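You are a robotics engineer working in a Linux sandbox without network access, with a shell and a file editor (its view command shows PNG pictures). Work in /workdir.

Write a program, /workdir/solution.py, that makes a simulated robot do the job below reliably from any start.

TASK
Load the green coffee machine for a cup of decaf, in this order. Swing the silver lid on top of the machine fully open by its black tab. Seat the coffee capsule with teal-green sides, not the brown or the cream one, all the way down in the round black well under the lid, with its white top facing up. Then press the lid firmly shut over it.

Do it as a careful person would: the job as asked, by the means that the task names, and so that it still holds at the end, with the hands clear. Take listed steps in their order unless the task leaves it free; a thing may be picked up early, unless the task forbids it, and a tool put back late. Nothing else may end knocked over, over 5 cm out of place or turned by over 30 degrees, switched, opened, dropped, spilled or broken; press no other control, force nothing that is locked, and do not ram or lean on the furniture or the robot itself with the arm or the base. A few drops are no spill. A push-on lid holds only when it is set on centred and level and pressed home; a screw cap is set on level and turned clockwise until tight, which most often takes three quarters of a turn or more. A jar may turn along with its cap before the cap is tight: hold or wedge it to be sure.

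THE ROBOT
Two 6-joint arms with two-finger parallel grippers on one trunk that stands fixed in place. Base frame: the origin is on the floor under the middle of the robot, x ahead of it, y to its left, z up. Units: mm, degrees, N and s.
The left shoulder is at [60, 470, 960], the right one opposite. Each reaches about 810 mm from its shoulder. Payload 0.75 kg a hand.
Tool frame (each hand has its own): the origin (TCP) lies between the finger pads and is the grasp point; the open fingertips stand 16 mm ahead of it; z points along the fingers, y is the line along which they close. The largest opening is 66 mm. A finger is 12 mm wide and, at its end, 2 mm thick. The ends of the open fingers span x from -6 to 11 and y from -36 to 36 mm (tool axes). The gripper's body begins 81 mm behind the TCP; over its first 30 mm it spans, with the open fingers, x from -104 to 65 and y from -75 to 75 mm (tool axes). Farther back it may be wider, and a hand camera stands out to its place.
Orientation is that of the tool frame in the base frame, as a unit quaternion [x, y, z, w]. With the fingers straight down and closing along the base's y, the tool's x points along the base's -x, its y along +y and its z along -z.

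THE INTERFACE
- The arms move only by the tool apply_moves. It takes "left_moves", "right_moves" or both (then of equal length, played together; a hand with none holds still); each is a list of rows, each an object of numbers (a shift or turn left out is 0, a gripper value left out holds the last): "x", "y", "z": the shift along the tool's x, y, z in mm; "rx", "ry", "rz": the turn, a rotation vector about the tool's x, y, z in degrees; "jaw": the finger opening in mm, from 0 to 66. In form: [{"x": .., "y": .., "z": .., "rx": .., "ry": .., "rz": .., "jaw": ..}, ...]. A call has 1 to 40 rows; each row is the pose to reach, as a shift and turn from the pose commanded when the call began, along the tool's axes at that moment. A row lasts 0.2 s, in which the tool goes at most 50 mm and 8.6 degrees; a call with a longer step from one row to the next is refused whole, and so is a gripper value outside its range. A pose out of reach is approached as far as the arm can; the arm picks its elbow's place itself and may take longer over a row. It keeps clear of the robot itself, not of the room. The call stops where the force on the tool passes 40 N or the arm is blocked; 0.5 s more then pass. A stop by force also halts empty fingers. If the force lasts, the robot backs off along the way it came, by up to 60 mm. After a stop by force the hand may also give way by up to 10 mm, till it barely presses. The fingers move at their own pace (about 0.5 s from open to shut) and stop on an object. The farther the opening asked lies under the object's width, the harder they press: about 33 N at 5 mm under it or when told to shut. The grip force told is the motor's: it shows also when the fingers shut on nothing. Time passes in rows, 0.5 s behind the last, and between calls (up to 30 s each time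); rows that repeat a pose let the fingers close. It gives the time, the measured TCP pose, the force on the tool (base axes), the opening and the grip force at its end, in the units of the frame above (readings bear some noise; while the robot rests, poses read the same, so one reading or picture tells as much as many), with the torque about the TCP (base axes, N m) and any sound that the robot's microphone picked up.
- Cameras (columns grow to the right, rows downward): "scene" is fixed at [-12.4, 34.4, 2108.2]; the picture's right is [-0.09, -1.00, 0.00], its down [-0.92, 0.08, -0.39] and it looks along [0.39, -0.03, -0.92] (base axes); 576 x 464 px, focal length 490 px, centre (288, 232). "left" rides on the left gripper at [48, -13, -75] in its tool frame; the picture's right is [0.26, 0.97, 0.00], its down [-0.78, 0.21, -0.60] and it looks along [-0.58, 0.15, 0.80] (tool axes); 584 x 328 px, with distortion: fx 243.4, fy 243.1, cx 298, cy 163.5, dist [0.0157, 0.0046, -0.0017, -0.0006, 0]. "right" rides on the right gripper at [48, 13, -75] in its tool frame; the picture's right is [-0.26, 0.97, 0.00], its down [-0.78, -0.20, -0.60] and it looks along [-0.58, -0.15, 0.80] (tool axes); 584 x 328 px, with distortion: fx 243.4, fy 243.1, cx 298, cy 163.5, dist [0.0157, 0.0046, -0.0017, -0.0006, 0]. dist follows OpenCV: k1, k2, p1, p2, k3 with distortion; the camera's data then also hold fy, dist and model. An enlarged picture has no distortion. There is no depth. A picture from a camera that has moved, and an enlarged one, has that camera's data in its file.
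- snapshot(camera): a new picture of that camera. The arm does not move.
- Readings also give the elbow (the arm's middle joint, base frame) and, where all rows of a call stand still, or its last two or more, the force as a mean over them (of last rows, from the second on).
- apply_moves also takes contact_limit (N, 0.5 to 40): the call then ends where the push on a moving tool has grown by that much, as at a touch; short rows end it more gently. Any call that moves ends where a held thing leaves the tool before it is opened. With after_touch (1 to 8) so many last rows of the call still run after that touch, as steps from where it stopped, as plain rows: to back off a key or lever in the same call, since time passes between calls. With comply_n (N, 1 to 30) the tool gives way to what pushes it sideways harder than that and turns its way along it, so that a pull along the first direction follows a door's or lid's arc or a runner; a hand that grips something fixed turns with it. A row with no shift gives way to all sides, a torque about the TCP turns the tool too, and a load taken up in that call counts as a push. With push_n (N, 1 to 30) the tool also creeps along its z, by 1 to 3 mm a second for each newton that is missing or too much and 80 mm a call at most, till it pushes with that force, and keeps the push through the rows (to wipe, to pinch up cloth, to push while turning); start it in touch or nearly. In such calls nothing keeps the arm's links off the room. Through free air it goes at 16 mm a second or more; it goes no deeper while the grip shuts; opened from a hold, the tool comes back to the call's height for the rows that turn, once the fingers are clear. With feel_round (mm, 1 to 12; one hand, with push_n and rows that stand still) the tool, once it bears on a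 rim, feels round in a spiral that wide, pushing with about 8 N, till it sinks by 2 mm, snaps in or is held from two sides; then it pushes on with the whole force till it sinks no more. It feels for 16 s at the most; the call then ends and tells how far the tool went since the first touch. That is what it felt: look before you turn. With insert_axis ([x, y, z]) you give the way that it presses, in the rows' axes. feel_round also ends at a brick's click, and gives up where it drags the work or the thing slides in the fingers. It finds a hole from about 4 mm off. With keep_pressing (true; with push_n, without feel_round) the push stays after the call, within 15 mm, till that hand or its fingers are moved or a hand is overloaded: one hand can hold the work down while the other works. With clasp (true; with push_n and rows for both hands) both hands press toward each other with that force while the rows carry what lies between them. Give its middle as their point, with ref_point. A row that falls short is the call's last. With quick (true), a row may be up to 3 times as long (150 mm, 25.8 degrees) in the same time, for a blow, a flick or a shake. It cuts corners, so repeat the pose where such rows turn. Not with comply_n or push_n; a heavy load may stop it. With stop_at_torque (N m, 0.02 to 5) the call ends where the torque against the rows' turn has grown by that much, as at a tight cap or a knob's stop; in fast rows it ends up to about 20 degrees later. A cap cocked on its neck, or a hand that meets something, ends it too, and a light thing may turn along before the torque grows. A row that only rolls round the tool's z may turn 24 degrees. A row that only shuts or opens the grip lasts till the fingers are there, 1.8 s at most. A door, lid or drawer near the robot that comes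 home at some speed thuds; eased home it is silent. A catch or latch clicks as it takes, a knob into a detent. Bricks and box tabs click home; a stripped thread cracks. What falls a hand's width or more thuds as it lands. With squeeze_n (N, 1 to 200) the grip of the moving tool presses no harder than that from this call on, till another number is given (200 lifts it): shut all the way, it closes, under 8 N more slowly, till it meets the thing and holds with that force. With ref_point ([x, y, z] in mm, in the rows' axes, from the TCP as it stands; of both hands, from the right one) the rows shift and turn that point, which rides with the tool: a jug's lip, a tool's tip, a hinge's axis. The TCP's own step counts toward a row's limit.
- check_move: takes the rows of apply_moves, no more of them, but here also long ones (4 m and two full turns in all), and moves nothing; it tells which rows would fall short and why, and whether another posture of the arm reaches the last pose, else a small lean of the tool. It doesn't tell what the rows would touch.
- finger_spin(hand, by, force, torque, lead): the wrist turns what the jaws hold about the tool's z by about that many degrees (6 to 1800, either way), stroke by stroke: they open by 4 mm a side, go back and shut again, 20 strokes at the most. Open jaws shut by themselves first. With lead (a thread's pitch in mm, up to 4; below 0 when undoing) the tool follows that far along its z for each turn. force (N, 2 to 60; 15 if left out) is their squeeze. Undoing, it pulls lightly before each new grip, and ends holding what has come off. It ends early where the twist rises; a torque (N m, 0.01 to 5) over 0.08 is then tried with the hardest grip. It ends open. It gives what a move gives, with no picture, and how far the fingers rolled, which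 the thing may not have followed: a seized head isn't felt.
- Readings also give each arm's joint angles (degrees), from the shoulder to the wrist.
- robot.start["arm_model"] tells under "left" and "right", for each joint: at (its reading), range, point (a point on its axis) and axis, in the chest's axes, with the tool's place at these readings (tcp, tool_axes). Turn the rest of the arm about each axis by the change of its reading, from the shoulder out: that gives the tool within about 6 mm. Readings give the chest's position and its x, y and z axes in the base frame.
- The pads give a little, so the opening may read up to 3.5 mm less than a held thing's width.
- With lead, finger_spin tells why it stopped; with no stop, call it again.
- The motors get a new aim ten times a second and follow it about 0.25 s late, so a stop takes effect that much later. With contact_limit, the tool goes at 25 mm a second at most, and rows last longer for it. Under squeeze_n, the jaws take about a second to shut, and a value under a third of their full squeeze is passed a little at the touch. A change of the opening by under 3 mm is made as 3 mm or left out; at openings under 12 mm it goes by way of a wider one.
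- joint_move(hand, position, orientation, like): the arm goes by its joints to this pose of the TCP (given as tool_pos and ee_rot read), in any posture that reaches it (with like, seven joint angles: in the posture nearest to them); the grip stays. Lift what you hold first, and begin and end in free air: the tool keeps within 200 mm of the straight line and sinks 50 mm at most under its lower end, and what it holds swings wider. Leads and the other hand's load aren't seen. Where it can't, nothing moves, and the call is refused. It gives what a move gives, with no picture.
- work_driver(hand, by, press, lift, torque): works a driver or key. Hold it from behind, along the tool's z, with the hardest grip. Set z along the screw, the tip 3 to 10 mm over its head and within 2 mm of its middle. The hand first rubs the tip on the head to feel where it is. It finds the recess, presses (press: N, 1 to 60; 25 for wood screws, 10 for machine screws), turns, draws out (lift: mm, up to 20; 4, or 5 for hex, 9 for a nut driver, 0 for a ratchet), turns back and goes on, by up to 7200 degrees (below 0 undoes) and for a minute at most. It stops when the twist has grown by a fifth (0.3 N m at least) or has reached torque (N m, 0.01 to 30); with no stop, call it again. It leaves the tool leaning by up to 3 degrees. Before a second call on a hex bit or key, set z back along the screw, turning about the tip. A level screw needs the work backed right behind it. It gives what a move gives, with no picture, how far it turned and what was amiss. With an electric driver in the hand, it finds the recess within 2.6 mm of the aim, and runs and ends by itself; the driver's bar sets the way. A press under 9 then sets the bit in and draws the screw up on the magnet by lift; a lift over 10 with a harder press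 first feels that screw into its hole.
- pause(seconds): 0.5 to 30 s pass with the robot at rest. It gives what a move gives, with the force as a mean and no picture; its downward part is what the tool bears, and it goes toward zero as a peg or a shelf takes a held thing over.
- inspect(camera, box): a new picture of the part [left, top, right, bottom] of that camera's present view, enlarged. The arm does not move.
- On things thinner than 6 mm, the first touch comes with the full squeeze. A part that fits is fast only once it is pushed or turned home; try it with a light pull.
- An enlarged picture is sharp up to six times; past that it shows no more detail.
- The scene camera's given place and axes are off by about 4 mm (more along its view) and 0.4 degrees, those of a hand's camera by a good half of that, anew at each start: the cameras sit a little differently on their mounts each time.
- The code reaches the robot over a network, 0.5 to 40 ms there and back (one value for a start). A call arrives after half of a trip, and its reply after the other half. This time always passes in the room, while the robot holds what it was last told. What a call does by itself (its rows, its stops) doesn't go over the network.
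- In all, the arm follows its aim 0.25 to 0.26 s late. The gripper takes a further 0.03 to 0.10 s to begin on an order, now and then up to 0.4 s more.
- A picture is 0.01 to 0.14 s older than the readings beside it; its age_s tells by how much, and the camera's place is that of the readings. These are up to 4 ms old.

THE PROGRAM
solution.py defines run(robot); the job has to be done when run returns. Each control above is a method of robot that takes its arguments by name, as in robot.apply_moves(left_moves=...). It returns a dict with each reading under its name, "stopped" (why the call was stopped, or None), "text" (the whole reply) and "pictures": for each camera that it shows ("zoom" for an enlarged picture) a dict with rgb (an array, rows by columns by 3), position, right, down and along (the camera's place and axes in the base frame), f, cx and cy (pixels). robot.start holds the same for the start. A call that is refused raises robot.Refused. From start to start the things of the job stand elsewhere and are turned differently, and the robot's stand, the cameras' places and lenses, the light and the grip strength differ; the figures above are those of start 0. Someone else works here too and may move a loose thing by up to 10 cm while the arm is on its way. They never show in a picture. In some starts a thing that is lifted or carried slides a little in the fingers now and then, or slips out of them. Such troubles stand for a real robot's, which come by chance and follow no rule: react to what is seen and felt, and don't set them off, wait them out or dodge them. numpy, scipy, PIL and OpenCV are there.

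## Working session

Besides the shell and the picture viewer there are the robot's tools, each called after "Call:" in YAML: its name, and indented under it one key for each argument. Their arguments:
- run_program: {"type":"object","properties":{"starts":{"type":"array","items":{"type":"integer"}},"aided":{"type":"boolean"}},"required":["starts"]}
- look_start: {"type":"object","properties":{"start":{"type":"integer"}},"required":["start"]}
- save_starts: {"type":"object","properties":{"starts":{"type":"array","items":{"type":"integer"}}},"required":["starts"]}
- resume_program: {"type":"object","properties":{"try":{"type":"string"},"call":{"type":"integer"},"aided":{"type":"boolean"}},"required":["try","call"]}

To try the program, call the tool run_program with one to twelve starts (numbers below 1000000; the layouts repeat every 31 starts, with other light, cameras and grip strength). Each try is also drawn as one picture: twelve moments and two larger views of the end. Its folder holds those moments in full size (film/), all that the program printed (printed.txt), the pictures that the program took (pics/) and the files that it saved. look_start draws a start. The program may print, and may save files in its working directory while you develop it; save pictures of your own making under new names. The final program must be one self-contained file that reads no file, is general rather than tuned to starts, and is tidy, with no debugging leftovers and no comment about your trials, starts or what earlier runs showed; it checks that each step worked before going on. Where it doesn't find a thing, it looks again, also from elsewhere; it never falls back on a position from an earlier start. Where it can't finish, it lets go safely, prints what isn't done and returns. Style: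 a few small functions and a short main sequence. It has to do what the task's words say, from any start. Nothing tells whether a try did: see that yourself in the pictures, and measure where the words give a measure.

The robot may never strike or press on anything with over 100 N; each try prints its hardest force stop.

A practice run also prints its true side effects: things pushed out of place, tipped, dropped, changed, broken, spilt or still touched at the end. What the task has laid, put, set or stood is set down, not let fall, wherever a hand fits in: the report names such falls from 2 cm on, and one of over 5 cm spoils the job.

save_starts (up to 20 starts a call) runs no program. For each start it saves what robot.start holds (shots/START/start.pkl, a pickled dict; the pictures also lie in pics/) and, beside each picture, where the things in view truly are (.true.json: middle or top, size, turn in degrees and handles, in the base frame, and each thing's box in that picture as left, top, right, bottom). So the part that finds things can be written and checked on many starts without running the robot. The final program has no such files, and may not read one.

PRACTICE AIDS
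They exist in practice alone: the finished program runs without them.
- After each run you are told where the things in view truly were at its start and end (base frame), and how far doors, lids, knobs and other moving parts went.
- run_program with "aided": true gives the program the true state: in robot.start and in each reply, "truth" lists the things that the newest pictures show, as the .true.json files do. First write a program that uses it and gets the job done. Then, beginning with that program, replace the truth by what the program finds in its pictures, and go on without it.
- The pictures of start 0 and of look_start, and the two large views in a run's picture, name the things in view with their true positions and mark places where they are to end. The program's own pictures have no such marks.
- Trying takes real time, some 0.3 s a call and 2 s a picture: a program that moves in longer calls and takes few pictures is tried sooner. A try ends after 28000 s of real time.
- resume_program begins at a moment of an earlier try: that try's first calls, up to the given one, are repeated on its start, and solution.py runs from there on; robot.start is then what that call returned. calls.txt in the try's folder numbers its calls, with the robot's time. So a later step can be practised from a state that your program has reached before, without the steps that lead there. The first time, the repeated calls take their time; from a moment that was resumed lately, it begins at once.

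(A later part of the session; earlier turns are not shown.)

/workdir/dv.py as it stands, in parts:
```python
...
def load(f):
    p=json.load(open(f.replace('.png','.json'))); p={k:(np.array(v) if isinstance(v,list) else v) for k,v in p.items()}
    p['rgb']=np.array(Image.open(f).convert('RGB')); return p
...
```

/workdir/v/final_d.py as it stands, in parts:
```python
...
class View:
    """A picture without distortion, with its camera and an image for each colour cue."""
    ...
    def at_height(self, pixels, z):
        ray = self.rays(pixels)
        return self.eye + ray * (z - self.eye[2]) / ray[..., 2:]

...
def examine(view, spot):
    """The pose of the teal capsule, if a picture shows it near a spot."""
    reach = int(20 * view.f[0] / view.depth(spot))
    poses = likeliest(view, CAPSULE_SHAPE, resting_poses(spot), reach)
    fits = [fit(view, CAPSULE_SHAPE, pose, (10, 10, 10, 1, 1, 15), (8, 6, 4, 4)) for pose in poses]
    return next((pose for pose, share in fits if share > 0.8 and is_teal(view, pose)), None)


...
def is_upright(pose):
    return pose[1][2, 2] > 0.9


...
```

Call:
run_program:
  starts: [3019,3020,3021,3022,3023,3024,3025,3026,3027,3028,3029,3030]

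```text
start 3019: the program ran to its end; ended at 186 s after 161 calls; force stops 0; side effects: none; picture: runs/037_start3019/film.png
truly, at the start (base frame, mm): coffee machine lid middle [440.0, 51.0, 1173.0], turned to -0.0 degrees (shut 0.0, open 100.0); decaf coffee capsule middle [407.0, -356.0, 948.0], turned -118.0 degrees; coffee machine capsule well top [440.0, 55.0, 1136.0], turned 0.0 degrees; coffee machine plug middle [340.0, 323.0, 1026.0], turned 0.0 degrees; coffee machine cord middle [356.0, 277.0, 951.0]; coffee machine small cup key middle [410.0, 170.0, 1138.0], slid to -0.0 (shut 0.0, open 2.0); coffee machine large cup key middle [470.0, 170.0, 1138.0], slid to -0.0 (shut 0.0, open 2.0); coffee machine middle [497.0, 105.0, 1052.0], turned 0.0 degrees; stirring spoon middle [480.0, -160.0, 940.0], turned -165.0 degrees; coffee machine tank middle [568.0, 170.0, 1034.0], turned 0.0 degrees; milk frother plug middle [680.0, 323.0, 1026.0], turned 0.0 degrees
truly, at the end (base frame, mm): coffee machine lid middle [440.0, 51.0, 1173.0], turned to -0.0 degrees (shut 0.0, open 100.0); decaf coffee capsule middle [444.0, 56.0, 1148.0], turned -35.0 degrees; coffee machine capsule well top [440.0, 55.0, 1136.0], turned 0.0 degrees; coffee machine plug middle [340.0, 323.0, 1026.0], turned 0.0 degrees; coffee machine small cup key middle [410.0, 170.0, 1138.0], slid to -0.0 (shut 0.0, open 2.0); coffee machine large cup key middle [470.0, 170.0, 1138.0], slid to -0.0 (shut 0.0, open 2.0); coffee machine cord middle [356.0, 277.0, 951.0]; coffee machine middle [498.0, 105.0, 1052.0], turned 0.0 degrees; coffee machine tank middle [568.0, 170.0, 1034.0], turned 0.0 degrees
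truly, parts that move: coffee machine lid turns from 0 (shut) to 100 (open) degrees: -0 at the start, -0 to 100 on the way, -0 at the end; coffee machine small cup key slides from 0 (shut) to 2 (open) mm: -0 at the start, -0 to -0 on the way, -0 at the end; coffee machine large cup key slides from 0 (shut) to 2 (open) mm: -0 at the start, -0 to -0 on the way, -0 at the end; milk frother start key slides from 0 (shut) to 2 (open) mm: -0 at the start, -0 to -0 on the way, -0 at the end
load_capsule: the right hand's camera does not show the thing where it was
The machine is loaded and shut.

start 3020: the program ran to its end; ended at 228 s after 191 calls; force stops 0; side effects: none; picture: runs/037_start3020/film.png
truly, at the start (base frame, mm): coffee machine lid middle [490.0, 101.0, 1173.0], turned to -0.0 degrees (shut 0.0, open 100.0); decaf coffee capsule middle [549.0, -294.0, 948.0], turned -112.0 degrees; coffee machine capsule well top [490.0, 105.0, 1136.0], turned 0.0 degrees; coffee machine small cup key middle [460.0, 220.0, 1138.0], slid to -0.0 (shut 0.0, open 2.0); coffee machine large cup key middle [520.0, 220.0, 1138.0], slid to -0.0 (shut 0.0, open 2.0); coffee machine middle [547.0, 155.0, 1052.0], turned 0.0 degrees; coffee machine tank middle [618.0, 220.0, 1034.0], turned 0.0 degrees
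truly, at the end (base frame, mm): coffee machine lid middle [489.0, 102.0, 1173.0], turned to -0.0 degrees (shut 0.0, open 100.0); decaf coffee capsule middle [488.0, 107.0, 1148.0], turned -29.0 degrees; coffee machine capsule well top [489.0, 106.0, 1136.0], turned 0.0 degrees; coffee machine small cup key middle [460.0, 221.0, 1138.0], slid to -0.0 (shut 0.0, open 2.0); coffee machine large cup key middle [520.0, 221.0, 1138.0], slid to -0.0 (shut 0.0, open 2.0); coffee machine middle [547.0, 156.0, 1052.0], turned 0.0 degrees; coffee machine tank middle [618.0, 220.0, 1034.0], turned 0.0 degrees
truly, parts that move: coffee machine lid turns from 0 (shut) to 100 (open) degrees: -0 at the start, -0 to 100 on the way, -0 at the end; coffee machine small cup key slides from 0 (shut) to 2 (open) mm: -0 at the start, -0 to -0 on the way, -0 at the end; coffee machine large cup key slides from 0 (shut) to 2 (open) mm: -0 at the start, -0 to -0 on the way, -0 at the end; milk frother start key slides from 0 (shut) to 2 (open) mm: -0 at the start, -0 to -0 on the way, -0 at the end
load_capsule: the left hand's camera does not show the thing where it was
The machine is loaded and shut.

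start 3021: the program ran to its end; ended at 170 s after 145 calls; force stops 0; side effects: none; picture: runs/037_start3021/film.png
truly, at the start (base frame, mm): coffee machine lid middle [440.0, 51.0, 1173.0], turned to -0.0 degrees (shut 0.0, open 100.0); decaf coffee capsule middle [354.0, -392.0, 948.0], turned -104.0 degrees; coffee machine capsule well top [440.0, 55.0, 1136.0], turned 0.0 degrees; coffee machine plug middle [340.0, 323.0, 1026.0], turned 0.0 degrees; coffee machine cord middle [356.0, 277.0, 951.0]; coffee machine small cup key middle [410.0, 170.0, 1138.0], slid to -0.0 (shut 0.0, open 2.0); coffee machine large cup key middle [470.0, 170.0, 1138.0], slid to -0.0 (shut 0.0, open 2.0); coffee machine middle [497.0, 105.0, 1052.0], turned 0.0 degrees; stirring spoon middle [480.0, -160.0, 940.0], turned -165.0 degrees; coffee machine tank middle [568.0, 170.0, 1034.0], turned 0.0 degrees; milk frother plug middle [680.0, 323.0, 1026.0], turned 0.0 degrees; wrapped shortbread middle [570.0, -180.0, 943.0], turned -150.0 degrees
truly, at the end (base frame, mm): coffee machine lid middle [440.0, 51.0, 1173.0], turned to -0.0 degrees (shut 0.0, open 100.0); decaf coffee capsule middle [442.0, 56.0, 1148.0], turned -17.0 degrees; coffee machine capsule well top [440.0, 55.0, 1136.0], turned 0.0 degrees; coffee machine plug middle [340.0, 323.0, 1026.0], turned 0.0 degrees; coffee machine small cup key middle [410.0, 170.0, 1138.0], slid to -0.0 (shut 0.0, open 2.0); coffee machine large cup key middle [470.0, 170.0, 1138.0], slid to -0.0 (shut 0.0, open 2.0); coffee machine cord middle [356.0, 277.0, 951.0]; coffee machine middle [497.0, 105.0, 1052.0], turned 0.0 degrees; coffee machine tank middle [568.0, 170.0, 1034.0], turned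 0.0 degrees
truly, parts that move: coffee machine lid turns from 0 (shut) to 100 (open) degrees: -0 at the start, -0 to 100 on the way, -0 at the end; coffee machine small cup key slides from 0 (shut) to 2 (open) mm: -0 at the start, -0 to -0 on the way, -0 at the end; coffee machine large cup key slides from 0 (shut) to 2 (open) mm: -0 at the start, -0 to -0 on the way, -0 at the end; milk frother start key slides from 0 (shut) to 2 (open) mm: -0 at the start, -0 to -0 on the way, -0 at the end
The machine is loaded and shut.

start 3022: the program ran to its end; ended at 165 s after 138 calls; force stops 0; side effects: none; picture: runs/037_start3022/film.png
truly, at the start (base frame, mm): coffee machine lid middle [440.0, 51.0, 1173.0], turned to -0.0 degrees (shut 0.0, open 100.0); decaf coffee capsule middle [348.0, -409.0, 948.0], turned 147.0 degrees; coffee machine capsule well top [440.0, 55.0, 1136.0], turned 0.0 degrees; coffee machine plug middle [340.0, 323.0, 1026.0], turned 0.0 degrees; coffee machine cord middle [356.0, 277.0, 951.0]; coffee machine small cup key middle [410.0, 170.0, 1138.0], slid to -0.0 (shut 0.0, open 2.0); coffee machine large cup key middle [470.0, 170.0, 1138.0], slid to -0.0 (shut 0.0, open 2.0); coffee machine middle [497.0, 105.0, 1052.0], turned 0.0 degrees; stirring spoon middle [480.0, -160.0, 940.0], turned -165.0 degrees; coffee machine tank middle [568.0, 170.0, 1034.0], turned 0.0 degrees
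truly, at the end (base frame, mm): coffee machine lid middle [439.0, 53.0, 1173.0], turned to -0.0 degrees (shut 0.0, open 100.0); decaf coffee capsule middle [443.0, 59.0, 1148.0], turned -111.0 degrees; coffee machine capsule well top [439.0, 57.0, 1136.0], turned 0.0 degrees; coffee machine plug middle [340.0, 323.0, 1026.0], turned 0.0 degrees; coffee machine small cup key middle [410.0, 172.0, 1138.0], slid to -0.0 (shut 0.0, open 2.0); coffee machine large cup key middle [470.0, 171.0, 1138.0], slid to -0.0 (shut 0.0, open 2.0); coffee machine cord middle [356.0, 277.0, 951.0]; coffee machine middle [496.0, 106.0, 1052.0], turned 0.0 degrees; coffee machine tank middle [568.0, 170.0, 1034.0], turned 0.0 degrees
truly, parts that move: coffee machine lid turns from 0 (shut) to 100 (open) degrees: -0 at the start, -0 to 100 on the way, -0 at the end; coffee machine small cup key slides from 0 (shut) to 2 (open) mm: -0 at the start, -0 to -0 on the way, -0 at the end; coffee machine large cup key slides from 0 (shut) to 2 (open) mm: -0 at the start, -0 to -0 on the way, -0 at the end; milk frother start key slides from 0 (shut) to 2 (open) mm: -0 at the start, -0 to -0 on the way, -0 at the end
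The machine is loaded and shut.

start 3023: the program ran to its end; ended at 168 s after 145 calls; force stops 3, the hardest at 40 N; side effects: none; picture: runs/037_start3023/film.png
truly, at the start (base frame, mm): coffee machine lid middle [440.0, 51.0, 1173.0], turned to -0.0 degrees (shut 0.0, open 100.0); decaf coffee capsule middle [287.0, -282.0, 948.0], turned -128.0 degrees; coffee machine capsule well top [440.0, 55.0, 1136.0], turned 0.0 degrees; coffee machine plug middle [340.0, 323.0, 1026.0], turned 0.0 degrees; coffee machine cord middle [356.0, 277.0, 951.0]; coffee machine small cup key middle [410.0, 170.0, 1138.0], slid to -0.0 (shut 0.0, open 2.0); coffee machine large cup key middle [470.0, 170.0, 1138.0], slid to -0.0 (shut 0.0, open 2.0); coffee machine middle [497.0, 105.0, 1052.0], turned 0.0 degrees; stirring spoon middle [480.0, -160.0, 940.0], turned -165.0 degrees; coffee machine tank middle [568.0, 170.0, 1034.0], turned 0.0 degrees; milk frother plug middle [680.0, 323.0, 1026.0], turned 0.0 degrees
truly, at the end (base frame, mm): coffee machine lid middle [440.0, 51.0, 1173.0], turned to -0.0 degrees (shut 0.0, open 100.0); decaf coffee capsule middle [441.0, 55.0, 1148.0], turned -64.0 degrees; coffee machine capsule well top [440.0, 55.0, 1136.0], turned 0.0 degrees; coffee machine plug middle [340.0, 323.0, 1026.0], turned 0.0 degrees; coffee machine small cup key middle [410.0, 170.0, 1138.0], slid to -0.0 (shut 0.0, open 2.0); coffee machine large cup key middle [470.0, 170.0, 1138.0], slid to -0.0 (shut 0.0, open 2.0); coffee machine cord middle [356.0, 277.0, 951.0]; coffee machine middle [497.0, 105.0, 1052.0], turned 0.0 degrees; coffee machine tank middle [568.0, 170.0, 1034.0], turned 0.0 degrees
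truly, parts that move: coffee machine lid turns from 0 (shut) to 100 (open) degrees: -0 at the start, -0 to 100 on the way, -0 at the end; coffee machine small cup key slides from 0 (shut) to 2 (open) mm: -0 at the start, -0 to -0 on the way, -0 at the end; coffee machine large cup key slides from 0 (shut) to 2 (open) mm: -0 at the start, -0 to -0 on the way, -0 at the end
The machine is loaded and shut.

start 3024: the program ran to its end; ended at 171 s after 144 calls; force stops 0; side effects: none; picture: runs/037_start3024/film.png
truly, at the start (base frame, mm): coffee machine lid middle [590.0, 201.0, 1173.0], turned to -0.0 degrees (shut 0.0, open 100.0); decaf coffee capsule middle [482.0, -130.0, 948.0], turned -156.0 degrees; coffee machine capsule well top [590.0, 205.0, 1136.0], turned 0.0 degrees; coffee machine plug middle [490.0, 473.0, 1026.0], turned 0.0 degrees; coffee machine cord middle [506.0, 427.0, 951.0]; coffee machine small cup key middle [560.0, 320.0, 1138.0], slid to -0.0 (shut 0.0, open 2.0); coffee machine large cup key middle [620.0, 320.0, 1138.0], slid to -0.0 (shut 0.0, open 2.0); coffee machine middle [647.0, 255.0, 1052.0], turned 0.0 degrees
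truly, at the end (base frame, mm): coffee machine lid middle [589.0, 202.0, 1173.0], turned to -0.0 degrees (shut 0.0, open 100.0); decaf coffee capsule middle [590.0, 207.0, 1148.0], turned -97.0 degrees; coffee machine capsule well top [589.0, 206.0, 1136.0], turned 0.0 degrees; coffee machine small cup key middle [560.0, 321.0, 1138.0], slid to -0.0 (shut 0.0, open 2.0); coffee machine plug middle [490.0, 473.0, 1026.0], turned 0.0 degrees; coffee machine large cup key middle [620.0, 321.0, 1138.0], slid to -0.0 (shut 0.0, open 2.0); coffee machine cord middle [506.0, 427.0, 951.0]; coffee machine middle [647.0, 255.0, 1052.0], turned 0.0 degrees
truly, parts that move: coffee machine lid turns from 0 (shut) to 100 (open) degrees: -0 at the start, -0 to 100 on the way, -0 at the end; coffee machine small cup key slides from 0 (shut) to 2 (open) mm: -0 at the start, -0 to -0 on the way, -0 at the end; coffee machine large cup key slides from 0 (shut) to 2 (open) mm: -0 at the start, -0 to -0 on the way, -0 at the end; milk frother start key slides from 0 (shut) to 2 (open) mm: -0 at the start, -0 to -0 on the way, -0 at the end
The machine is loaded and shut.

start 3025: the program ran to its end; ended at 171 s after 143 calls; force stops 0; side effects: none; picture: runs/037_start3025/film.png
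truly, at the start (base frame, mm): coffee machine lid middle [440.0, 51.0, 1173.0], turned to -0.0 degrees (shut 0.0, open 100.0); decaf coffee capsule middle [345.0, -290.0, 948.0], turned 25.0 degrees; coffee machine capsule well top [440.0, 55.0, 1136.0], turned 0.0 degrees; coffee machine plug middle [340.0, 323.0, 1026.0], turned 0.0 degrees; coffee machine cord middle [356.0, 277.0, 951.0]; coffee machine small cup key middle [410.0, 170.0, 1138.0], slid to -0.0 (shut 0.0, open 2.0); coffee machine large cup key middle [470.0, 170.0, 1138.0], slid to -0.0 (shut 0.0, open 2.0); coffee machine middle [497.0, 105.0, 1052.0], turned 0.0 degrees; stirring spoon middle [480.0, -160.0, 940.0], turned -165.0 degrees; coffee machine tank middle [568.0, 170.0, 1034.0], turned 0.0 degrees; milk frother plug middle [680.0, 323.0, 1026.0], turned 0.0 degrees
truly, at the end (base frame, mm): coffee machine lid middle [439.0, 51.0, 1173.0], turned to -0.0 degrees (shut 0.0, open 100.0); decaf coffee capsule middle [438.0, 55.0, 1148.0], turned 91.0 degrees; coffee machine capsule well top [439.0, 55.0, 1136.0], turned 0.0 degrees; coffee machine plug middle [340.0, 323.0, 1026.0], turned 0.0 degrees; coffee machine small cup key middle [410.0, 170.0, 1138.0], slid to -0.0 (shut 0.0, open 2.0); coffee machine large cup key middle [470.0, 170.0, 1138.0], slid to -0.0 (shut 0.0, open 2.0); coffee machine cord middle [356.0, 277.0, 951.0]; coffee machine middle [497.0, 105.0, 1052.0], turned 0.0 degrees; coffee machine tank middle [568.0, 169.0, 1034.0], turned 0.0 degrees
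truly, parts that move: coffee machine lid turns from 0 (shut) to 100 (open) degrees: -0 at the start, -0 to 100 on the way, -0 at the end; coffee machine small cup key slides from 0 (shut) to 2 (open) mm: -0 at the start, -0 to -0 on the way, -0 at the end; coffee machine large cup key slides from 0 (shut) to 2 (open) mm: -0 at the start, -0 to -0 on the way, -0 at the end; milk frother start key slides from 0 (shut) to 2 (open) mm: -0 at the start, -0 to -0 on the way, -0 at the end
The machine is loaded and shut.

start 3026: the program ran to its end; ended at 187 s after 160 calls; force stops 0; side effects: none; picture: runs/037_start3026/film.png
truly, at the start (base frame, mm): coffee machine lid middle [490.0, 101.0, 1173.0], turned to -0.0 degrees (shut 0.0, open 100.0); decaf coffee capsule middle [373.0, -291.0, 948.0], turned -156.0 degrees; coffee machine capsule well top [490.0, 105.0, 1136.0], turned 0.0 degrees; coffee machine plug middle [390.0, 373.0, 1026.0], turned 0.0 degrees; coffee machine cord middle [406.0, 327.0, 951.0]; coffee machine small cup key middle [460.0, 220.0, 1138.0], slid to -0.0 (shut 0.0, open 2.0); coffee machine large cup key middle [520.0, 220.0, 1138.0], slid to -0.0 (shut 0.0, open 2.0); coffee machine middle [547.0, 155.0, 1052.0], turned 0.0 degrees; coffee machine tank middle [618.0, 220.0, 1034.0], turned 0.0 degrees
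truly, at the end (base frame, mm): coffee machine lid middle [489.0, 101.0, 1173.0], turned to -0.0 degrees (shut 0.0, open 100.0); decaf coffee capsule middle [490.0, 106.0, 1148.0], turned -71.0 degrees; coffee machine capsule well top [489.0, 105.0, 1136.0], turned 0.0 degrees; coffee machine plug middle [390.0, 373.0, 1026.0], turned 0.0 degrees; coffee machine small cup key middle [460.0, 220.0, 1138.0], slid to -0.0 (shut 0.0, open 2.0); coffee machine large cup key middle [520.0, 220.0, 1138.0], slid to -0.0 (shut 0.0, open 2.0); coffee machine cord middle [406.0, 327.0, 951.0]; coffee machine middle [547.0, 155.0, 1052.0], turned 0.0 degrees; coffee machine tank middle [618.0, 220.0, 1034.0], turned 0.0 degrees
truly, parts that move: coffee machine lid turns from 0 (shut) to 100 (open) degrees: -0 at the start, -0 to 100 on the way, -0 at the end; coffee machine small cup key slides from 0 (shut) to 2 (open) mm: -0 at the start, -0 to -0 on the way, -0 at the end; coffee machine large cup key slides from 0 (shut) to 2 (open) mm: -0 at the start, -0 to -0 on the way, -0 at the end
load_capsule: the right hand's camera does not show the thing where it was
The machine is loaded and shut.

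start 3027: the program ran to its end; ended at 168 s after 144 calls; force stops 0; side effects: none; picture: runs/037_start3027/film.png
truly, at the start (base frame, mm): coffee machine lid middle [440.0, 101.0, 1173.0], turned to -0.0 degrees (shut 0.0, open 100.0); decaf coffee capsule middle [402.0, -228.0, 948.0], turned -83.0 degrees; coffee machine capsule well top [440.0, 105.0, 1136.0], turned 0.0 degrees; coffee machine plug middle [340.0, 373.0, 1026.0], turned 0.0 degrees; coffee machine cord middle [356.0, 327.0, 951.0]; coffee machine small cup key middle [410.0, 220.0, 1138.0], slid to -0.0 (shut 0.0, open 2.0); coffee machine large cup key middle [470.0, 220.0, 1138.0], slid to -0.0 (shut 0.0, open 2.0); coffee machine middle [497.0, 155.0, 1052.0], turned 0.0 degrees; coffee machine tank middle [568.0, 220.0, 1034.0], turned 0.0 degrees; milk frother plug middle [680.0, 373.0, 1026.0], turned 0.0 degrees
truly, at the end (base frame, mm): coffee machine lid middle [442.0, 100.0, 1173.0], turned to -0.0 degrees (shut 0.0, open 100.0); decaf coffee capsule middle [442.0, 106.0, 1148.0], turned -19.0 degrees; coffee machine capsule well top [442.0, 104.0, 1136.0], turned 0.0 degrees; coffee machine plug middle [340.0, 373.0, 1026.0], turned 0.0 degrees; coffee machine small cup key middle [411.0, 219.0, 1138.0], slid to -0.0 (shut 0.0, open 2.0); coffee machine large cup key middle [471.0, 219.0, 1138.0], slid to -0.0 (shut 0.0, open 2.0); coffee machine cord middle [356.0, 326.0, 951.0]; coffee machine middle [499.0, 154.0, 1052.0], turned 0.0 degrees; coffee machine tank middle [569.0, 220.0, 1034.0], turned 0.0 degrees
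truly, parts that move: coffee machine lid turns from 0 (shut) to 100 (open) degrees: -0 at the start, -0 to 100 on the way, -0 at the end; coffee machine small cup key slides from 0 (shut) to 2 (open) mm: -0 at the start, -0 to -0 on the way, -0 at the end; coffee machine large cup key slides from 0 (shut) to 2 (open) mm: -0 at the start, -0 to -0 on the way, -0 at the end; milk frother start key slides from 0 (shut) to 2 (open) mm: -0 at the start, -0 to -0 on the way, -0 at the end
The machine is loaded and shut.

start 3028: the program ran to its end; ended at 169 s after 147 calls; force stops 0; side effects: none; picture: runs/037_start3028/film.png
truly, at the start (base frame, mm): coffee machine lid middle [590.0, 201.0, 1173.0], turned to -0.0 degrees (shut 0.0, open 100.0); decaf coffee capsule middle [495.0, -244.0, 948.0], turned 170.0 degrees; coffee machine capsule well top [590.0, 205.0, 1136.0], turned 0.0 degrees; coffee machine plug middle [490.0, 473.0, 1026.0], turned 0.0 degrees; coffee machine cord middle [506.0, 427.0, 951.0]; coffee machine small cup key middle [560.0, 320.0, 1138.0], slid to -0.0 (shut 0.0, open 2.0); coffee machine large cup key middle [620.0, 320.0, 1138.0], slid to -0.0 (shut 0.0, open 2.0); coffee machine middle [647.0, 255.0, 1052.0], turned 0.0 degrees
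truly, at the end (base frame, mm): coffee machine lid middle [589.0, 202.0, 1173.0], turned to -0.0 degrees (shut 0.0, open 100.0); decaf coffee capsule middle [591.0, 205.0, 1148.0], turned -130.0 degrees; coffee machine capsule well top [589.0, 205.0, 1136.0], turned 0.0 degrees; coffee machine small cup key middle [560.0, 320.0, 1138.0], slid to -0.0 (shut 0.0, open 2.0); coffee machine plug middle [490.0, 473.0, 1026.0], turned 0.0 degrees; coffee machine large cup key middle [620.0, 320.0, 1138.0], slid to -0.0 (shut 0.0, open 2.0); coffee machine cord middle [506.0, 427.0, 951.0]; coffee machine middle [647.0, 255.0, 1052.0], turned 0.0 degrees
truly, parts that move: coffee machine lid turns from 0 (shut) to 100 (open) degrees: -0 at the start, -0 to 100 on the way, -0 at the end; coffee machine small cup key slides from 0 (shut) to 2 (open) mm: -0 at the start, -0 to -0 on the way, -0 at the end; coffee machine large cup key slides from 0 (shut) to 2 (open) mm: -0 at the start, -0 to -0 on the way, -0 at the end; milk frother start key slides from 0 (shut) to 2 (open) mm: -0 at the start, -0 to -0 on the way, -0 at the end
The machine is loaded and shut.

start 3029: the program ran to its end; ended at 189 s after 165 calls; force stops 0; side effects: none; picture: runs/037_start3029/film.png
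truly, at the start (base frame, mm): coffee machine lid middle [440.0, 51.0, 1173.0], turned to -0.0 degrees (shut 0.0, open 100.0); decaf coffee capsule middle [504.0, -280.0, 948.0], turned 5.0 degrees; coffee machine capsule well top [440.0, 55.0, 1136.0], turned 0.0 degrees; coffee machine plug middle [340.0, 323.0, 1026.0], turned 0.0 degrees; coffee machine cord middle [356.0, 277.0, 951.0]; coffee machine small cup key middle [410.0, 170.0, 1138.0], slid to -0.0 (shut 0.0, open 2.0); coffee machine large cup key middle [470.0, 170.0, 1138.0], slid to -0.0 (shut 0.0, open 2.0); coffee machine middle [497.0, 105.0, 1052.0], turned 0.0 degrees; stirring spoon middle [480.0, -160.0, 940.0], turned -165.0 degrees; coffee machine tank middle [568.0, 170.0, 1034.0], turned 0.0 degrees; milk frother plug middle [680.0, 323.0, 1026.0], turned 0.0 degrees
truly, at the end (base frame, mm): coffee machine lid middle [440.0, 52.0, 1173.0], turned to -0.0 degrees (shut 0.0, open 100.0); decaf coffee capsule middle [440.0, 56.0, 1148.0], turned 75.0 degrees; coffee machine capsule well top [440.0, 55.0, 1136.0], turned 0.0 degrees; coffee machine plug middle [340.0, 323.0, 1026.0], turned 0.0 degrees; coffee machine small cup key middle [410.0, 170.0, 1138.0], slid to -0.0 (shut 0.0, open 2.0); coffee machine large cup key middle [470.0, 170.0, 1138.0], slid to -0.0 (shut 0.0, open 2.0); coffee machine cord middle [356.0, 277.0, 951.0]; coffee machine middle [497.0, 105.0, 1052.0], turned 0.0 degrees; coffee machine tank middle [568.0, 170.0, 1034.0], turned 0.0 degrees
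truly, parts that move: coffee machine lid turns from 0 (shut) to 100 (open) degrees: -0 at the start, -0 to 100 on the way, -0 at the end; coffee machine small cup key slides from 0 (shut) to 2 (open) mm: -0 at the start, -0 to -0 on the way, -0 at the end; coffee machine large cup key slides from 0 (shut) to 2 (open) mm: -0 at the start, -0 to -0 on the way, -0 at the end; milk frother start key slides from 0 (shut) to 2 (open) mm: -0 at the start, -0 to -0 on the way, -0 at the end
load_capsule: the right hand's camera does not show the thing where it was
The machine is loaded and shut.

start 3030: the program ran to its end; ended at 174 s after 144 calls; force stops 0; side effects: none; picture: runs/037_start3030/film.png
truly, at the start (base frame, mm): coffee machine lid middle [590.0, 201.0, 1173.0], turned to -0.0 degrees (shut 0.0, open 100.0); decaf coffee capsule middle [524.0, -234.0, 948.0], turned 143.0 degrees; coffee machine capsule well top [590.0, 205.0, 1136.0], turned 0.0 degrees; coffee machine plug middle [490.0, 473.0, 1026.0], turned 0.0 degrees; coffee machine cord middle [506.0, 427.0, 951.0]; coffee machine small cup key middle [560.0, 320.0, 1138.0], slid to -0.0 (shut 0.0, open 2.0); coffee machine large cup key middle [620.0, 320.0, 1138.0], slid to -0.0 (shut 0.0, open 2.0); coffee machine middle [647.0, 255.0, 1052.0], turned 0.0 degrees
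truly, at the end (base frame, mm): coffee machine lid middle [589.0, 202.0, 1173.0], turned to -0.0 degrees (shut 0.0, open 100.0); decaf coffee capsule middle [590.0, 206.0, 1148.0], turned -149.0 degrees; coffee machine capsule well top [589.0, 205.0, 1136.0], turned 0.0 degrees; coffee machine small cup key middle [560.0, 320.0, 1138.0], slid to -0.0 (shut 0.0, open 2.0); coffee machine plug middle [490.0, 473.0, 1026.0], turned 0.0 degrees; coffee machine large cup key middle [620.0, 320.0, 1138.0], slid to -0.0 (shut 0.0, open 2.0); coffee machine cord middle [506.0, 427.0, 951.0]; coffee machine middle [647.0, 255.0, 1052.0], turned 0.0 degrees
truly, parts that move: coffee machine lid turns from 0 (shut) to 100 (open) degrees: -0 at the start, -0 to 100 on the way, -0 at the end; coffee machine small cup key slides from 0 (shut) to 2 (open) mm: -0 at the start, -0 to -0 on the way, -0 at the end; coffee machine large cup key slides from 0 (shut) to 2 (open) mm: -0 at the start, -0 to -0 on the way, -0 at the end; milk frother start key slides from 0 (shut) to 2 (open) mm: -0 at the start, -0 to -0 on the way, -0 at the end
The machine is loaded and shut.
```

Call:
run_program:
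  starts: [3031,3032,3033,3034,3035,3036,3037]

```text
start 3031: the program ran to its end; ended at 190 s after 161 calls; force stops 0; side effects: none; picture: runs/038_start3031/film.png
truly, at the start (base frame, mm): coffee machine lid middle [440.0, 51.0, 1173.0], turned to -0.0 degrees (shut 0.0, open 100.0); decaf coffee capsule middle [354.0, -334.0, 948.0], turned -162.0 degrees; coffee machine capsule well top [440.0, 55.0, 1136.0], turned 0.0 degrees; coffee machine plug middle [340.0, 323.0, 1026.0], turned 0.0 degrees; coffee machine cord middle [356.0, 277.0, 951.0]; coffee machine small cup key middle [410.0, 170.0, 1138.0], slid to -0.0 (shut 0.0, open 2.0); coffee machine large cup key middle [470.0, 170.0, 1138.0], slid to -0.0 (shut 0.0, open 2.0); coffee machine middle [497.0, 105.0, 1052.0], turned 0.0 degrees; stirring spoon middle [480.0, -160.0, 940.0], turned -165.0 degrees; coffee machine tank middle [568.0, 170.0, 1034.0], turned 0.0 degrees; milk frother plug middle [680.0, 323.0, 1026.0], turned 0.0 degrees; wrapped shortbread middle [570.0, -180.0, 943.0], turned -150.0 degrees
truly, at the end (base frame, mm): coffee machine lid middle [440.0, 51.0, 1173.0], turned to -0.0 degrees (shut 0.0, open 100.0); decaf coffee capsule middle [445.0, 56.0, 1148.0], turned -69.0 degrees; coffee machine capsule well top [440.0, 55.0, 1136.0], turned 0.0 degrees; coffee machine plug middle [340.0, 323.0, 1026.0], turned 0.0 degrees; coffee machine small cup key middle [410.0, 170.0, 1138.0], slid to -0.0 (shut 0.0, open 2.0); coffee machine large cup key middle [470.0, 170.0, 1138.0], slid to -0.0 (shut 0.0, open 2.0); coffee machine cord middle [356.0, 277.0, 951.0]; coffee machine middle [497.0, 105.0, 1052.0], turned 0.0 degrees; coffee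 machine tank middle [568.0, 170.0, 1034.0], turned 0.0 degrees
truly, parts that move: coffee machine lid turns from 0 (shut) to 100 (open) degrees: -0 at the start, -0 to 100 on the way, -0 at the end; coffee machine small cup key slides from 0 (shut) to 2 (open) mm: -0 at the start, -0 to -0 on the way, -0 at the end; coffee machine large cup key slides from 0 (shut) to 2 (open) mm: -0 at the start, -0 to -0 on the way, -0 at the end
load_capsule: the left hand's camera does not show the thing where it was
The machine is loaded and shut.

start 3032: the program ran to its end; ended at 186 s after 162 calls; force stops 0; side effects: none; picture: runs/038_start3032/film.png
truly, at the start (base frame, mm): coffee machine lid middle [440.0, 51.0, 1173.0], turned to -0.0 degrees (shut 0.0, open 100.0); decaf coffee capsule middle [384.0, -318.0, 948.0], turned -23.0 degrees; coffee machine capsule well top [440.0, 55.0, 1136.0], turned 0.0 degrees; coffee machine plug middle [340.0, 323.0, 1026.0], turned 0.0 degrees; coffee machine cord middle [356.0, 277.0, 951.0]; coffee machine small cup key middle [410.0, 170.0, 1138.0], slid to -0.0 (shut 0.0, open 2.0); coffee machine large cup key middle [470.0, 170.0, 1138.0], slid to -0.0 (shut 0.0, open 2.0); coffee machine middle [497.0, 105.0, 1052.0], turned 0.0 degrees; stirring spoon middle [480.0, -160.0, 940.0], turned -165.0 degrees; coffee machine tank middle [568.0, 170.0, 1034.0], turned 0.0 degrees; milk frother plug middle [680.0, 323.0, 1026.0], turned 0.0 degrees
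truly, at the end (base frame, mm): coffee machine lid middle [440.0, 52.0, 1173.0], turned to -0.0 degrees (shut 0.0, open 100.0); coffee machine capsule well top [440.0, 55.0, 1136.0], turned 0.0 degrees; coffee machine plug middle [340.0, 323.0, 1026.0], turned 0.0 degrees; coffee machine small cup key middle [410.0, 170.0, 1138.0], slid to -0.0 (shut 0.0, open 2.0); coffee machine large cup key middle [470.0, 170.0, 1138.0], slid to -0.0 (shut 0.0, open 2.0); coffee machine cord middle [356.0, 277.0, 951.0]; coffee machine middle [497.0, 105.0, 1052.0], turned 0.0 degrees; coffee machine tank middle [568.0, 170.0, 1034.0], turned 0.0 degrees
truly, parts that move: coffee machine lid turns from 0 (shut) to 100 (open) degrees: -0 at the start, -0 to 100 on the way, -0 at the end; coffee machine small cup key slides from 0 (shut) to 2 (open) mm: -0 at the start, -0 to -0 on the way, -0 at the end; coffee machine large cup key slides from 0 (shut) to 2 (open) mm: -0 at the start, -0 to -0 on the way, -0 at the end
load_capsule: the right hand's camera does not show the thing where it was
The machine is loaded and shut.

start 3033: the program ran to its end; ended at 175 s after 146 calls; force stops 1, the hardest at 40 N; side effects: none; picture: runs/038_start3033/film.png
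truly, at the start (base frame, mm): coffee machine lid middle [440.0, 51.0, 1173.0], turned to -0.0 degrees (shut 0.0, open 100.0); decaf coffee capsule middle [345.0, -309.0, 948.0], turned 71.0 degrees; coffee machine capsule well top [440.0, 55.0, 1136.0], turned 0.0 degrees; coffee machine plug middle [340.0, 323.0, 1026.0], turned 0.0 degrees; coffee machine cord middle [356.0, 277.0, 951.0]; coffee machine small cup key middle [410.0, 170.0, 1138.0], slid to -0.0 (shut 0.0, open 2.0); coffee machine large cup key middle [470.0, 170.0, 1138.0], slid to -0.0 (shut 0.0, open 2.0); coffee machine middle [497.0, 105.0, 1052.0], turned 0.0 degrees; stirring spoon middle [480.0, -160.0, 940.0], turned -165.0 degrees; coffee machine tank middle [568.0, 170.0, 1034.0], turned 0.0 degrees; milk frother plug middle [680.0, 323.0, 1026.0], turned 0.0 degrees
truly, at the end (base frame, mm): coffee machine lid middle [440.0, 51.0, 1173.0], turned to -0.0 degrees (shut 0.0, open 100.0); decaf coffee capsule middle [442.0, 54.0, 1148.0], turned 157.0 degrees; coffee machine capsule well top [440.0, 55.0, 1136.0], turned 0.0 degrees; coffee machine plug middle [340.0, 323.0, 1026.0], turned 0.0 degrees; coffee machine small cup key middle [410.0, 170.0, 1138.0], slid to -0.0 (shut 0.0, open 2.0); coffee machine large cup key middle [470.0, 170.0, 1138.0], slid to -0.0 (shut 0.0, open 2.0); coffee machine cord middle [356.0, 277.0, 951.0]; coffee machine middle [497.0, 105.0, 1052.0], turned 0.0 degrees; coffee machine tank middle [568.0, 170.0, 1034.0], turned 0.0 degrees
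truly, parts that move: coffee machine lid turns from 0 (shut) to 100 (open) degrees: -0 at the start, -0 to 100 on the way, -0 at the end; coffee machine small cup key slides from 0 (shut) to 2 (open) mm: -0 at the start, -0 to -0 on the way, -0 at the end; coffee machine large cup key slides from 0 (shut) to 2 (open) mm: -0 at the start, -0 to -0 on the way, -0 at the end; milk frother start key slides from 0 (shut) to 2 (open) mm: -0 at the start, -0 to -0 on the way, -0 at the end
The machine is loaded and shut.

start 3034: the program ran to its end; ended at 169 s after 140 calls; force stops 1, the hardest at 40 N; side effects: none; picture: runs/038_start3034/film.png
truly, at the start (base frame, mm): coffee machine lid middle [490.0, 201.0, 1173.0], turned to -0.0 degrees (shut 0.0, open 100.0); decaf coffee capsule middle [437.0, -156.0, 948.0], turned 148.0 degrees; coffee machine capsule well top [490.0, 205.0, 1136.0], turned 0.0 degrees; coffee machine plug middle [390.0, 473.0, 1026.0], turned 0.0 degrees; coffee machine small cup key middle [460.0, 320.0, 1138.0], slid to -0.0 (shut 0.0, open 2.0); coffee machine cord middle [406.0, 427.0, 951.0]; coffee machine large cup key middle [520.0, 320.0, 1138.0], slid to -0.0 (shut 0.0, open 2.0); coffee machine middle [547.0, 255.0, 1052.0], turned 0.0 degrees; coffee machine tank middle [618.0, 320.0, 1034.0], turned 0.0 degrees; milk frother plug middle [730.0, 473.0, 1026.0], turned 0.0 degrees
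truly, at the end (base frame, mm): coffee machine lid middle [490.0, 201.0, 1173.0], turned to -0.0 degrees (shut 0.0, open 100.0); decaf coffee capsule middle [494.0, 208.0, 1148.0], turned -135.0 degrees; coffee machine capsule well top [490.0, 205.0, 1136.0], turned 0.0 degrees; coffee machine small cup key middle [460.0, 320.0, 1138.0], slid to -0.0 (shut 0.0, open 2.0); coffee machine plug middle [390.0, 473.0, 1026.0], turned 0.0 degrees; coffee machine large cup key middle [520.0, 320.0, 1138.0], slid to -0.0 (shut 0.0, open 2.0); coffee machine cord middle [406.0, 427.0, 951.0]; coffee machine middle [547.0, 255.0, 1052.0], turned 0.0 degrees; coffee machine tank middle [618.0, 320.0, 1034.0], turned 0.0 degrees
truly, parts that move: coffee machine lid turns from 0 (shut) to 100 (open) degrees: -0 at the start, -0 to 100 on the way, -0 at the end; coffee machine small cup key slides from 0 (shut) to 2 (open) mm: -0 at the start, -0 to -0 on the way, -0 at the end; coffee machine large cup key slides from 0 (shut) to 2 (open) mm: -0 at the start, -0 to -0 on the way, -0 at the end; milk frother start key slides from 0 (shut) to 2 (open) mm: -0 at the start, -0 to -0 on the way, -0 at the end
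The machine is loaded and shut.

start 3035: the program ran to its end; ended at 167 s after 143 calls; force stops 0; side effects: none; picture: runs/038_start3035/film.png
truly, at the start (base frame, mm): coffee machine lid middle [440.0, 101.0, 1173.0], turned to -0.0 degrees (shut 0.0, open 100.0); decaf coffee capsule middle [444.0, -243.0, 948.0], turned 107.0 degrees; coffee machine capsule well top [440.0, 105.0, 1136.0], turned 0.0 degrees; coffee machine plug middle [340.0, 373.0, 1026.0], turned 0.0 degrees; coffee machine cord middle [356.0, 327.0, 951.0]; coffee machine small cup key middle [410.0, 220.0, 1138.0], slid to -0.0 (shut 0.0, open 2.0); coffee machine large cup key middle [470.0, 220.0, 1138.0], slid to -0.0 (shut 0.0, open 2.0); coffee machine middle [497.0, 155.0, 1052.0], turned 0.0 degrees; coffee machine tank middle [568.0, 220.0, 1034.0], turned 0.0 degrees; milk frother plug middle [680.0, 373.0, 1026.0], turned 0.0 degrees
truly, at the end (base frame, mm): coffee machine lid middle [441.0, 101.0, 1173.0], turned to -0.0 degrees (shut 0.0, open 100.0); decaf coffee capsule middle [440.0, 104.0, 1148.0], turned 169.0 degrees; coffee machine capsule well top [441.0, 104.0, 1136.0], turned 0.0 degrees; coffee machine plug middle [340.0, 373.0, 1026.0], turned 0.0 degrees; coffee machine small cup key middle [410.0, 219.0, 1138.0], slid to -0.0 (shut 0.0, open 2.0); coffee machine large cup key middle [470.0, 220.0, 1138.0], slid to -0.0 (shut 0.0, open 2.0); coffee machine cord middle [356.0, 326.0, 951.0]; coffee machine middle [498.0, 155.0, 1052.0], turned 0.0 degrees; coffee machine tank middle [568.0, 220.0, 1034.0], turned 0.0 degrees
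truly, parts that move: coffee machine lid turns from 0 (shut) to 100 (open) degrees: -0 at the start, -0 to 100 on the way, -0 at the end; coffee machine small cup key slides from 0 (shut) to 2 (open) mm: -0 at the start, -0 to -0 on the way, -0 at the end; coffee machine large cup key slides from 0 (shut) to 2 (open) mm: -0 at the start, -0 to -0 on the way, -0 at the end; milk frother start key slides from 0 (shut) to 2 (open) mm: -0 at the start, -0 to -0 on the way, -0 at the end
The machine is loaded and shut.

start 3036: the program ran to its end; ended at 173 s after 140 calls; force stops 0; side effects: none; picture: runs/038_start3036/film.png
truly, at the start (base frame, mm): coffee machine lid middle [440.0, 51.0, 1173.0], turned to -0.0 degrees (shut 0.0, open 100.0); decaf coffee capsule middle [442.0, -322.0, 948.0], turned -43.0 degrees; coffee machine capsule well top [440.0, 55.0, 1136.0], turned 0.0 degrees; coffee machine plug middle [340.0, 323.0, 1026.0], turned 0.0 degrees; coffee machine cord middle [356.0, 277.0, 951.0]; coffee machine small cup key middle [410.0, 170.0, 1138.0], slid to -0.0 (shut 0.0, open 2.0); coffee machine large cup key middle [470.0, 170.0, 1138.0], slid to -0.0 (shut 0.0, open 2.0); coffee machine middle [497.0, 105.0, 1052.0], turned 0.0 degrees; stirring spoon middle [480.0, -160.0, 940.0], turned -165.0 degrees; coffee machine tank middle [568.0, 170.0, 1034.0], turned 0.0 degrees; milk frother plug middle [680.0, 323.0, 1026.0], turned 0.0 degrees
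truly, at the end (base frame, mm): coffee machine lid middle [440.0, 52.0, 1173.0], turned to -0.0 degrees (shut 0.0, open 100.0); decaf coffee capsule middle [442.0, 55.0, 1148.0], turned 24.0 degrees; coffee machine capsule well top [440.0, 55.0, 1136.0], turned 0.0 degrees; coffee machine plug middle [340.0, 323.0, 1026.0], turned 0.0 degrees; coffee machine small cup key middle [410.0, 170.0, 1138.0], slid to -0.0 (shut 0.0, open 2.0); coffee machine large cup key middle [470.0, 170.0, 1138.0], slid to -0.0 (shut 0.0, open 2.0); coffee machine cord middle [356.0, 277.0, 951.0]; coffee machine middle [497.0, 105.0, 1052.0], turned 0.0 degrees; coffee machine tank middle [568.0, 170.0, 1034.0], turned 0.0 degrees
truly, parts that move: coffee machine lid turns from 0 (shut) to 100 (open) degrees: -0 at the start, -0 to 100 on the way, -0 at the end; coffee machine small cup key slides from 0 (shut) to 2 (open) mm: -0 at the start, -0 to -0 on the way, -0 at the end; coffee machine large cup key slides from 0 (shut) to 2 (open) mm: -0 at the start, -0 to -0 on the way, -0 at the end; milk frother start key slides from 0 (shut) to 2 (open) mm: -0 at the start, -0 to -0 on the way, -0 at the end
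The machine is loaded and shut.

start 3037: the program ran to its end; ended at 190 s after 162 calls; force stops 0; side effects: none; picture: runs/038_start3037/film.png
truly, at the start (base frame, mm): coffee machine lid middle [440.0, 51.0, 1173.0], turned to -0.0 degrees (shut 0.0, open 100.0); decaf coffee capsule middle [372.0, -290.0, 948.0], turned -136.0 degrees; coffee machine capsule well top [440.0, 55.0, 1136.0], turned 0.0 degrees; coffee machine plug middle [340.0, 323.0, 1026.0], turned 0.0 degrees; coffee machine cord middle [356.0, 277.0, 951.0]; coffee machine small cup key middle [410.0, 170.0, 1138.0], slid to -0.0 (shut 0.0, open 2.0); coffee machine large cup key middle [470.0, 170.0, 1138.0], slid to -0.0 (shut 0.0, open 2.0); coffee machine middle [497.0, 105.0, 1052.0], turned 0.0 degrees; stirring spoon middle [480.0, -160.0, 940.0], turned -165.0 degrees; coffee machine tank middle [568.0, 170.0, 1034.0], turned 0.0 degrees; milk frother plug middle [680.0, 323.0, 1026.0], turned 0.0 degrees; wrapped shortbread middle [570.0, -180.0, 943.0], turned -150.0 degrees
truly, at the end (base frame, mm): coffee machine lid middle [438.0, 51.0, 1173.0], turned to -0.0 degrees (shut 0.0, open 100.0); coffee machine capsule well top [438.0, 55.0, 1136.0], turned -1.0 degrees; coffee machine plug middle [340.0, 323.0, 1026.0], turned 0.0 degrees; coffee machine small cup key middle [409.0, 170.0, 1138.0], slid to -0.0 (shut 0.0, open 2.0); coffee machine large cup key middle [469.0, 170.0, 1138.0], slid to -0.0 (shut 0.0, open 2.0); coffee machine cord middle [356.0, 277.0, 951.0]; coffee machine middle [496.0, 104.0, 1052.0], turned -1.0 degrees; coffee machine tank middle [567.0, 169.0, 1034.0], turned -1.0 degrees
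truly, parts that move: coffee machine lid turns from 0 (shut) to 100 (open) degrees: -0 at the start, -0 to 100 on the way, -0 at the end; coffee machine small cup key slides from 0 (shut) to 2 (open) mm: -0 at the start, -0 to -0 on the way, -0 at the end; coffee machine large cup key slides from 0 (shut) to 2 (open) mm: -0 at the start, -0 to -0 on the way, -0 at the end; milk frother start key slides from 0 (shut) to 2 (open) mm: -0 at the start, -0 to -0 on the way, -0 at the end
load_capsule: the right hand's camera does not show the thing where it was
The machine is loaded and shut.
```

```bash
cd /workdir && cmp solution.py v/final_d.py && cmp solution.py runs/038_start3037/solution.py && echo "solution.py is the tested clean build"; grep -n -i -E "truth|open\(|pickle|log\(|print\(" solution.py; grep -l "does not show" runs/03[678]_start*/printed.txt | wc -l; cat runs/03[678]_start*/printed.txt | sort | uniq -c
cat > ver2.py <<'E'
import glob,json,numpy as np
from PIL import Image,ImageDraw
num=lambda f:int(f.split('/')[-1].split('_')[0])
runs=sorted(glob.glob('runs/03[678]_start*')); tiles=[]
for run in runs:
    Zs=sorted(glob.glob(run+'/pics/*_zoom.png'),key=num); sc=[f for f in Zs if json.load(open(f[:-3]+'json'))['position'][2]>1500]
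    t=Image.new('RGB',(416,140)); t.paste(Image.open(sc[-1]).convert('RGB').resize((170,137),Image.LANCZOS),(0,0)); t.paste(Image.open(Zs[-1]).convert('RGB').rotate(180).resize((244,137),Image.LANCZOS),(170,0))
    ImageDraw.Draw(t).text((3,3),run[-4:],fill=(255,0,255)); tiles.append(np.array(t))
while len(tiles)%4: tiles.append(tiles[0]*0)
Image.fromarray(np.vstack([np.hstack(tiles[i:i+4]) for i in range(0,len(tiles),4)])).save('v/a.png')
E
python3 ver2.py
cat > t41.py <<'E'
from dv import *
num=lambda f:int(f.split('/')[-1].split('_')[0])
for run in sorted(glob.glob('runs/03[678]_start*')):
    if 'does not show' not in open(run+'/printed.txt').read() and not run.endswith('3013'): continue
    seq=[]
    for f in sorted(glob.glob(run+'/pics/*_zoom.png'),key=num):
        j=json.load(open(f[:-3]+'json'))
        if j['position'][2]<1500:
            if seq and isinstance(seq[-1],int): seq[-1]+=1
            else: seq.append(1)
        elif j['f']>2700:
            v=View(load(f)); c=examine(v,v.at_height(v.size/2,946)-10*Z)
            if c and c[0][1]<60: seq.append(f"({c[0][0]:.0f},{c[0][1]:.0f} {'up' if is_upright(c) else 'TIPPED'})")
    print(run[-4:],*seq)
E
python3 t41.py
```

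```text
solution.py is the tested clean build
569:    for spot, _, _ in sorted(found, key=lambda patch: abs(np.log(patch[1] / 850)) + abs(np.log(patch[2] / 36))):
992:            print(f"{step.__name__}: {trouble}")
1002:    print("Not done: " + ", ".join(step[2] for step in steps) if steps else "The machine is loaded and shut.")
10
     31 The machine is loaded and shut.
      4 load_capsule: the left hand's camera does not show the thing where it was
      6 load_capsule: the right hand's camera does not show the thing where it was
3007 3 (357,-266 up) 2 (440,-282 up) 5 (339,-63 up) 14
3008 3 (332,-249 up) 5 (384,-68 up) 2 (336,-142 up) 14
3009 3 (359,-286 up) 5 (382,-71 up) 2 (388,-146 up) 14
3013 5 (393,-314 up) 5 (337,-120 up) 14
3019 3 (412,-356 up) 2 (394,-429 up) 5 (336,-118 up) 15
3020 3 (545,-305 up) 5 (378,-71 up) 2 (441,-119 up) 5 (378,-70 up) 14
3026 3 (374,-288 up) 2 (426,-367 up) 5 (385,-66 up) 14
3029 3 (507,-294 up) 2 (420,-246 up) 5 (339,-123 up) 14
3031 3 (357,-338 up) 5 (337,-121 up) 2 (298,-52 up) 15
3032 3 (384,-318 up) 2 (343,-373 up) 5 (333,-117 up) 14
3037 3 (366,-286 up) 2 (312,-341 up) 5 (332,-119 up) 14
```

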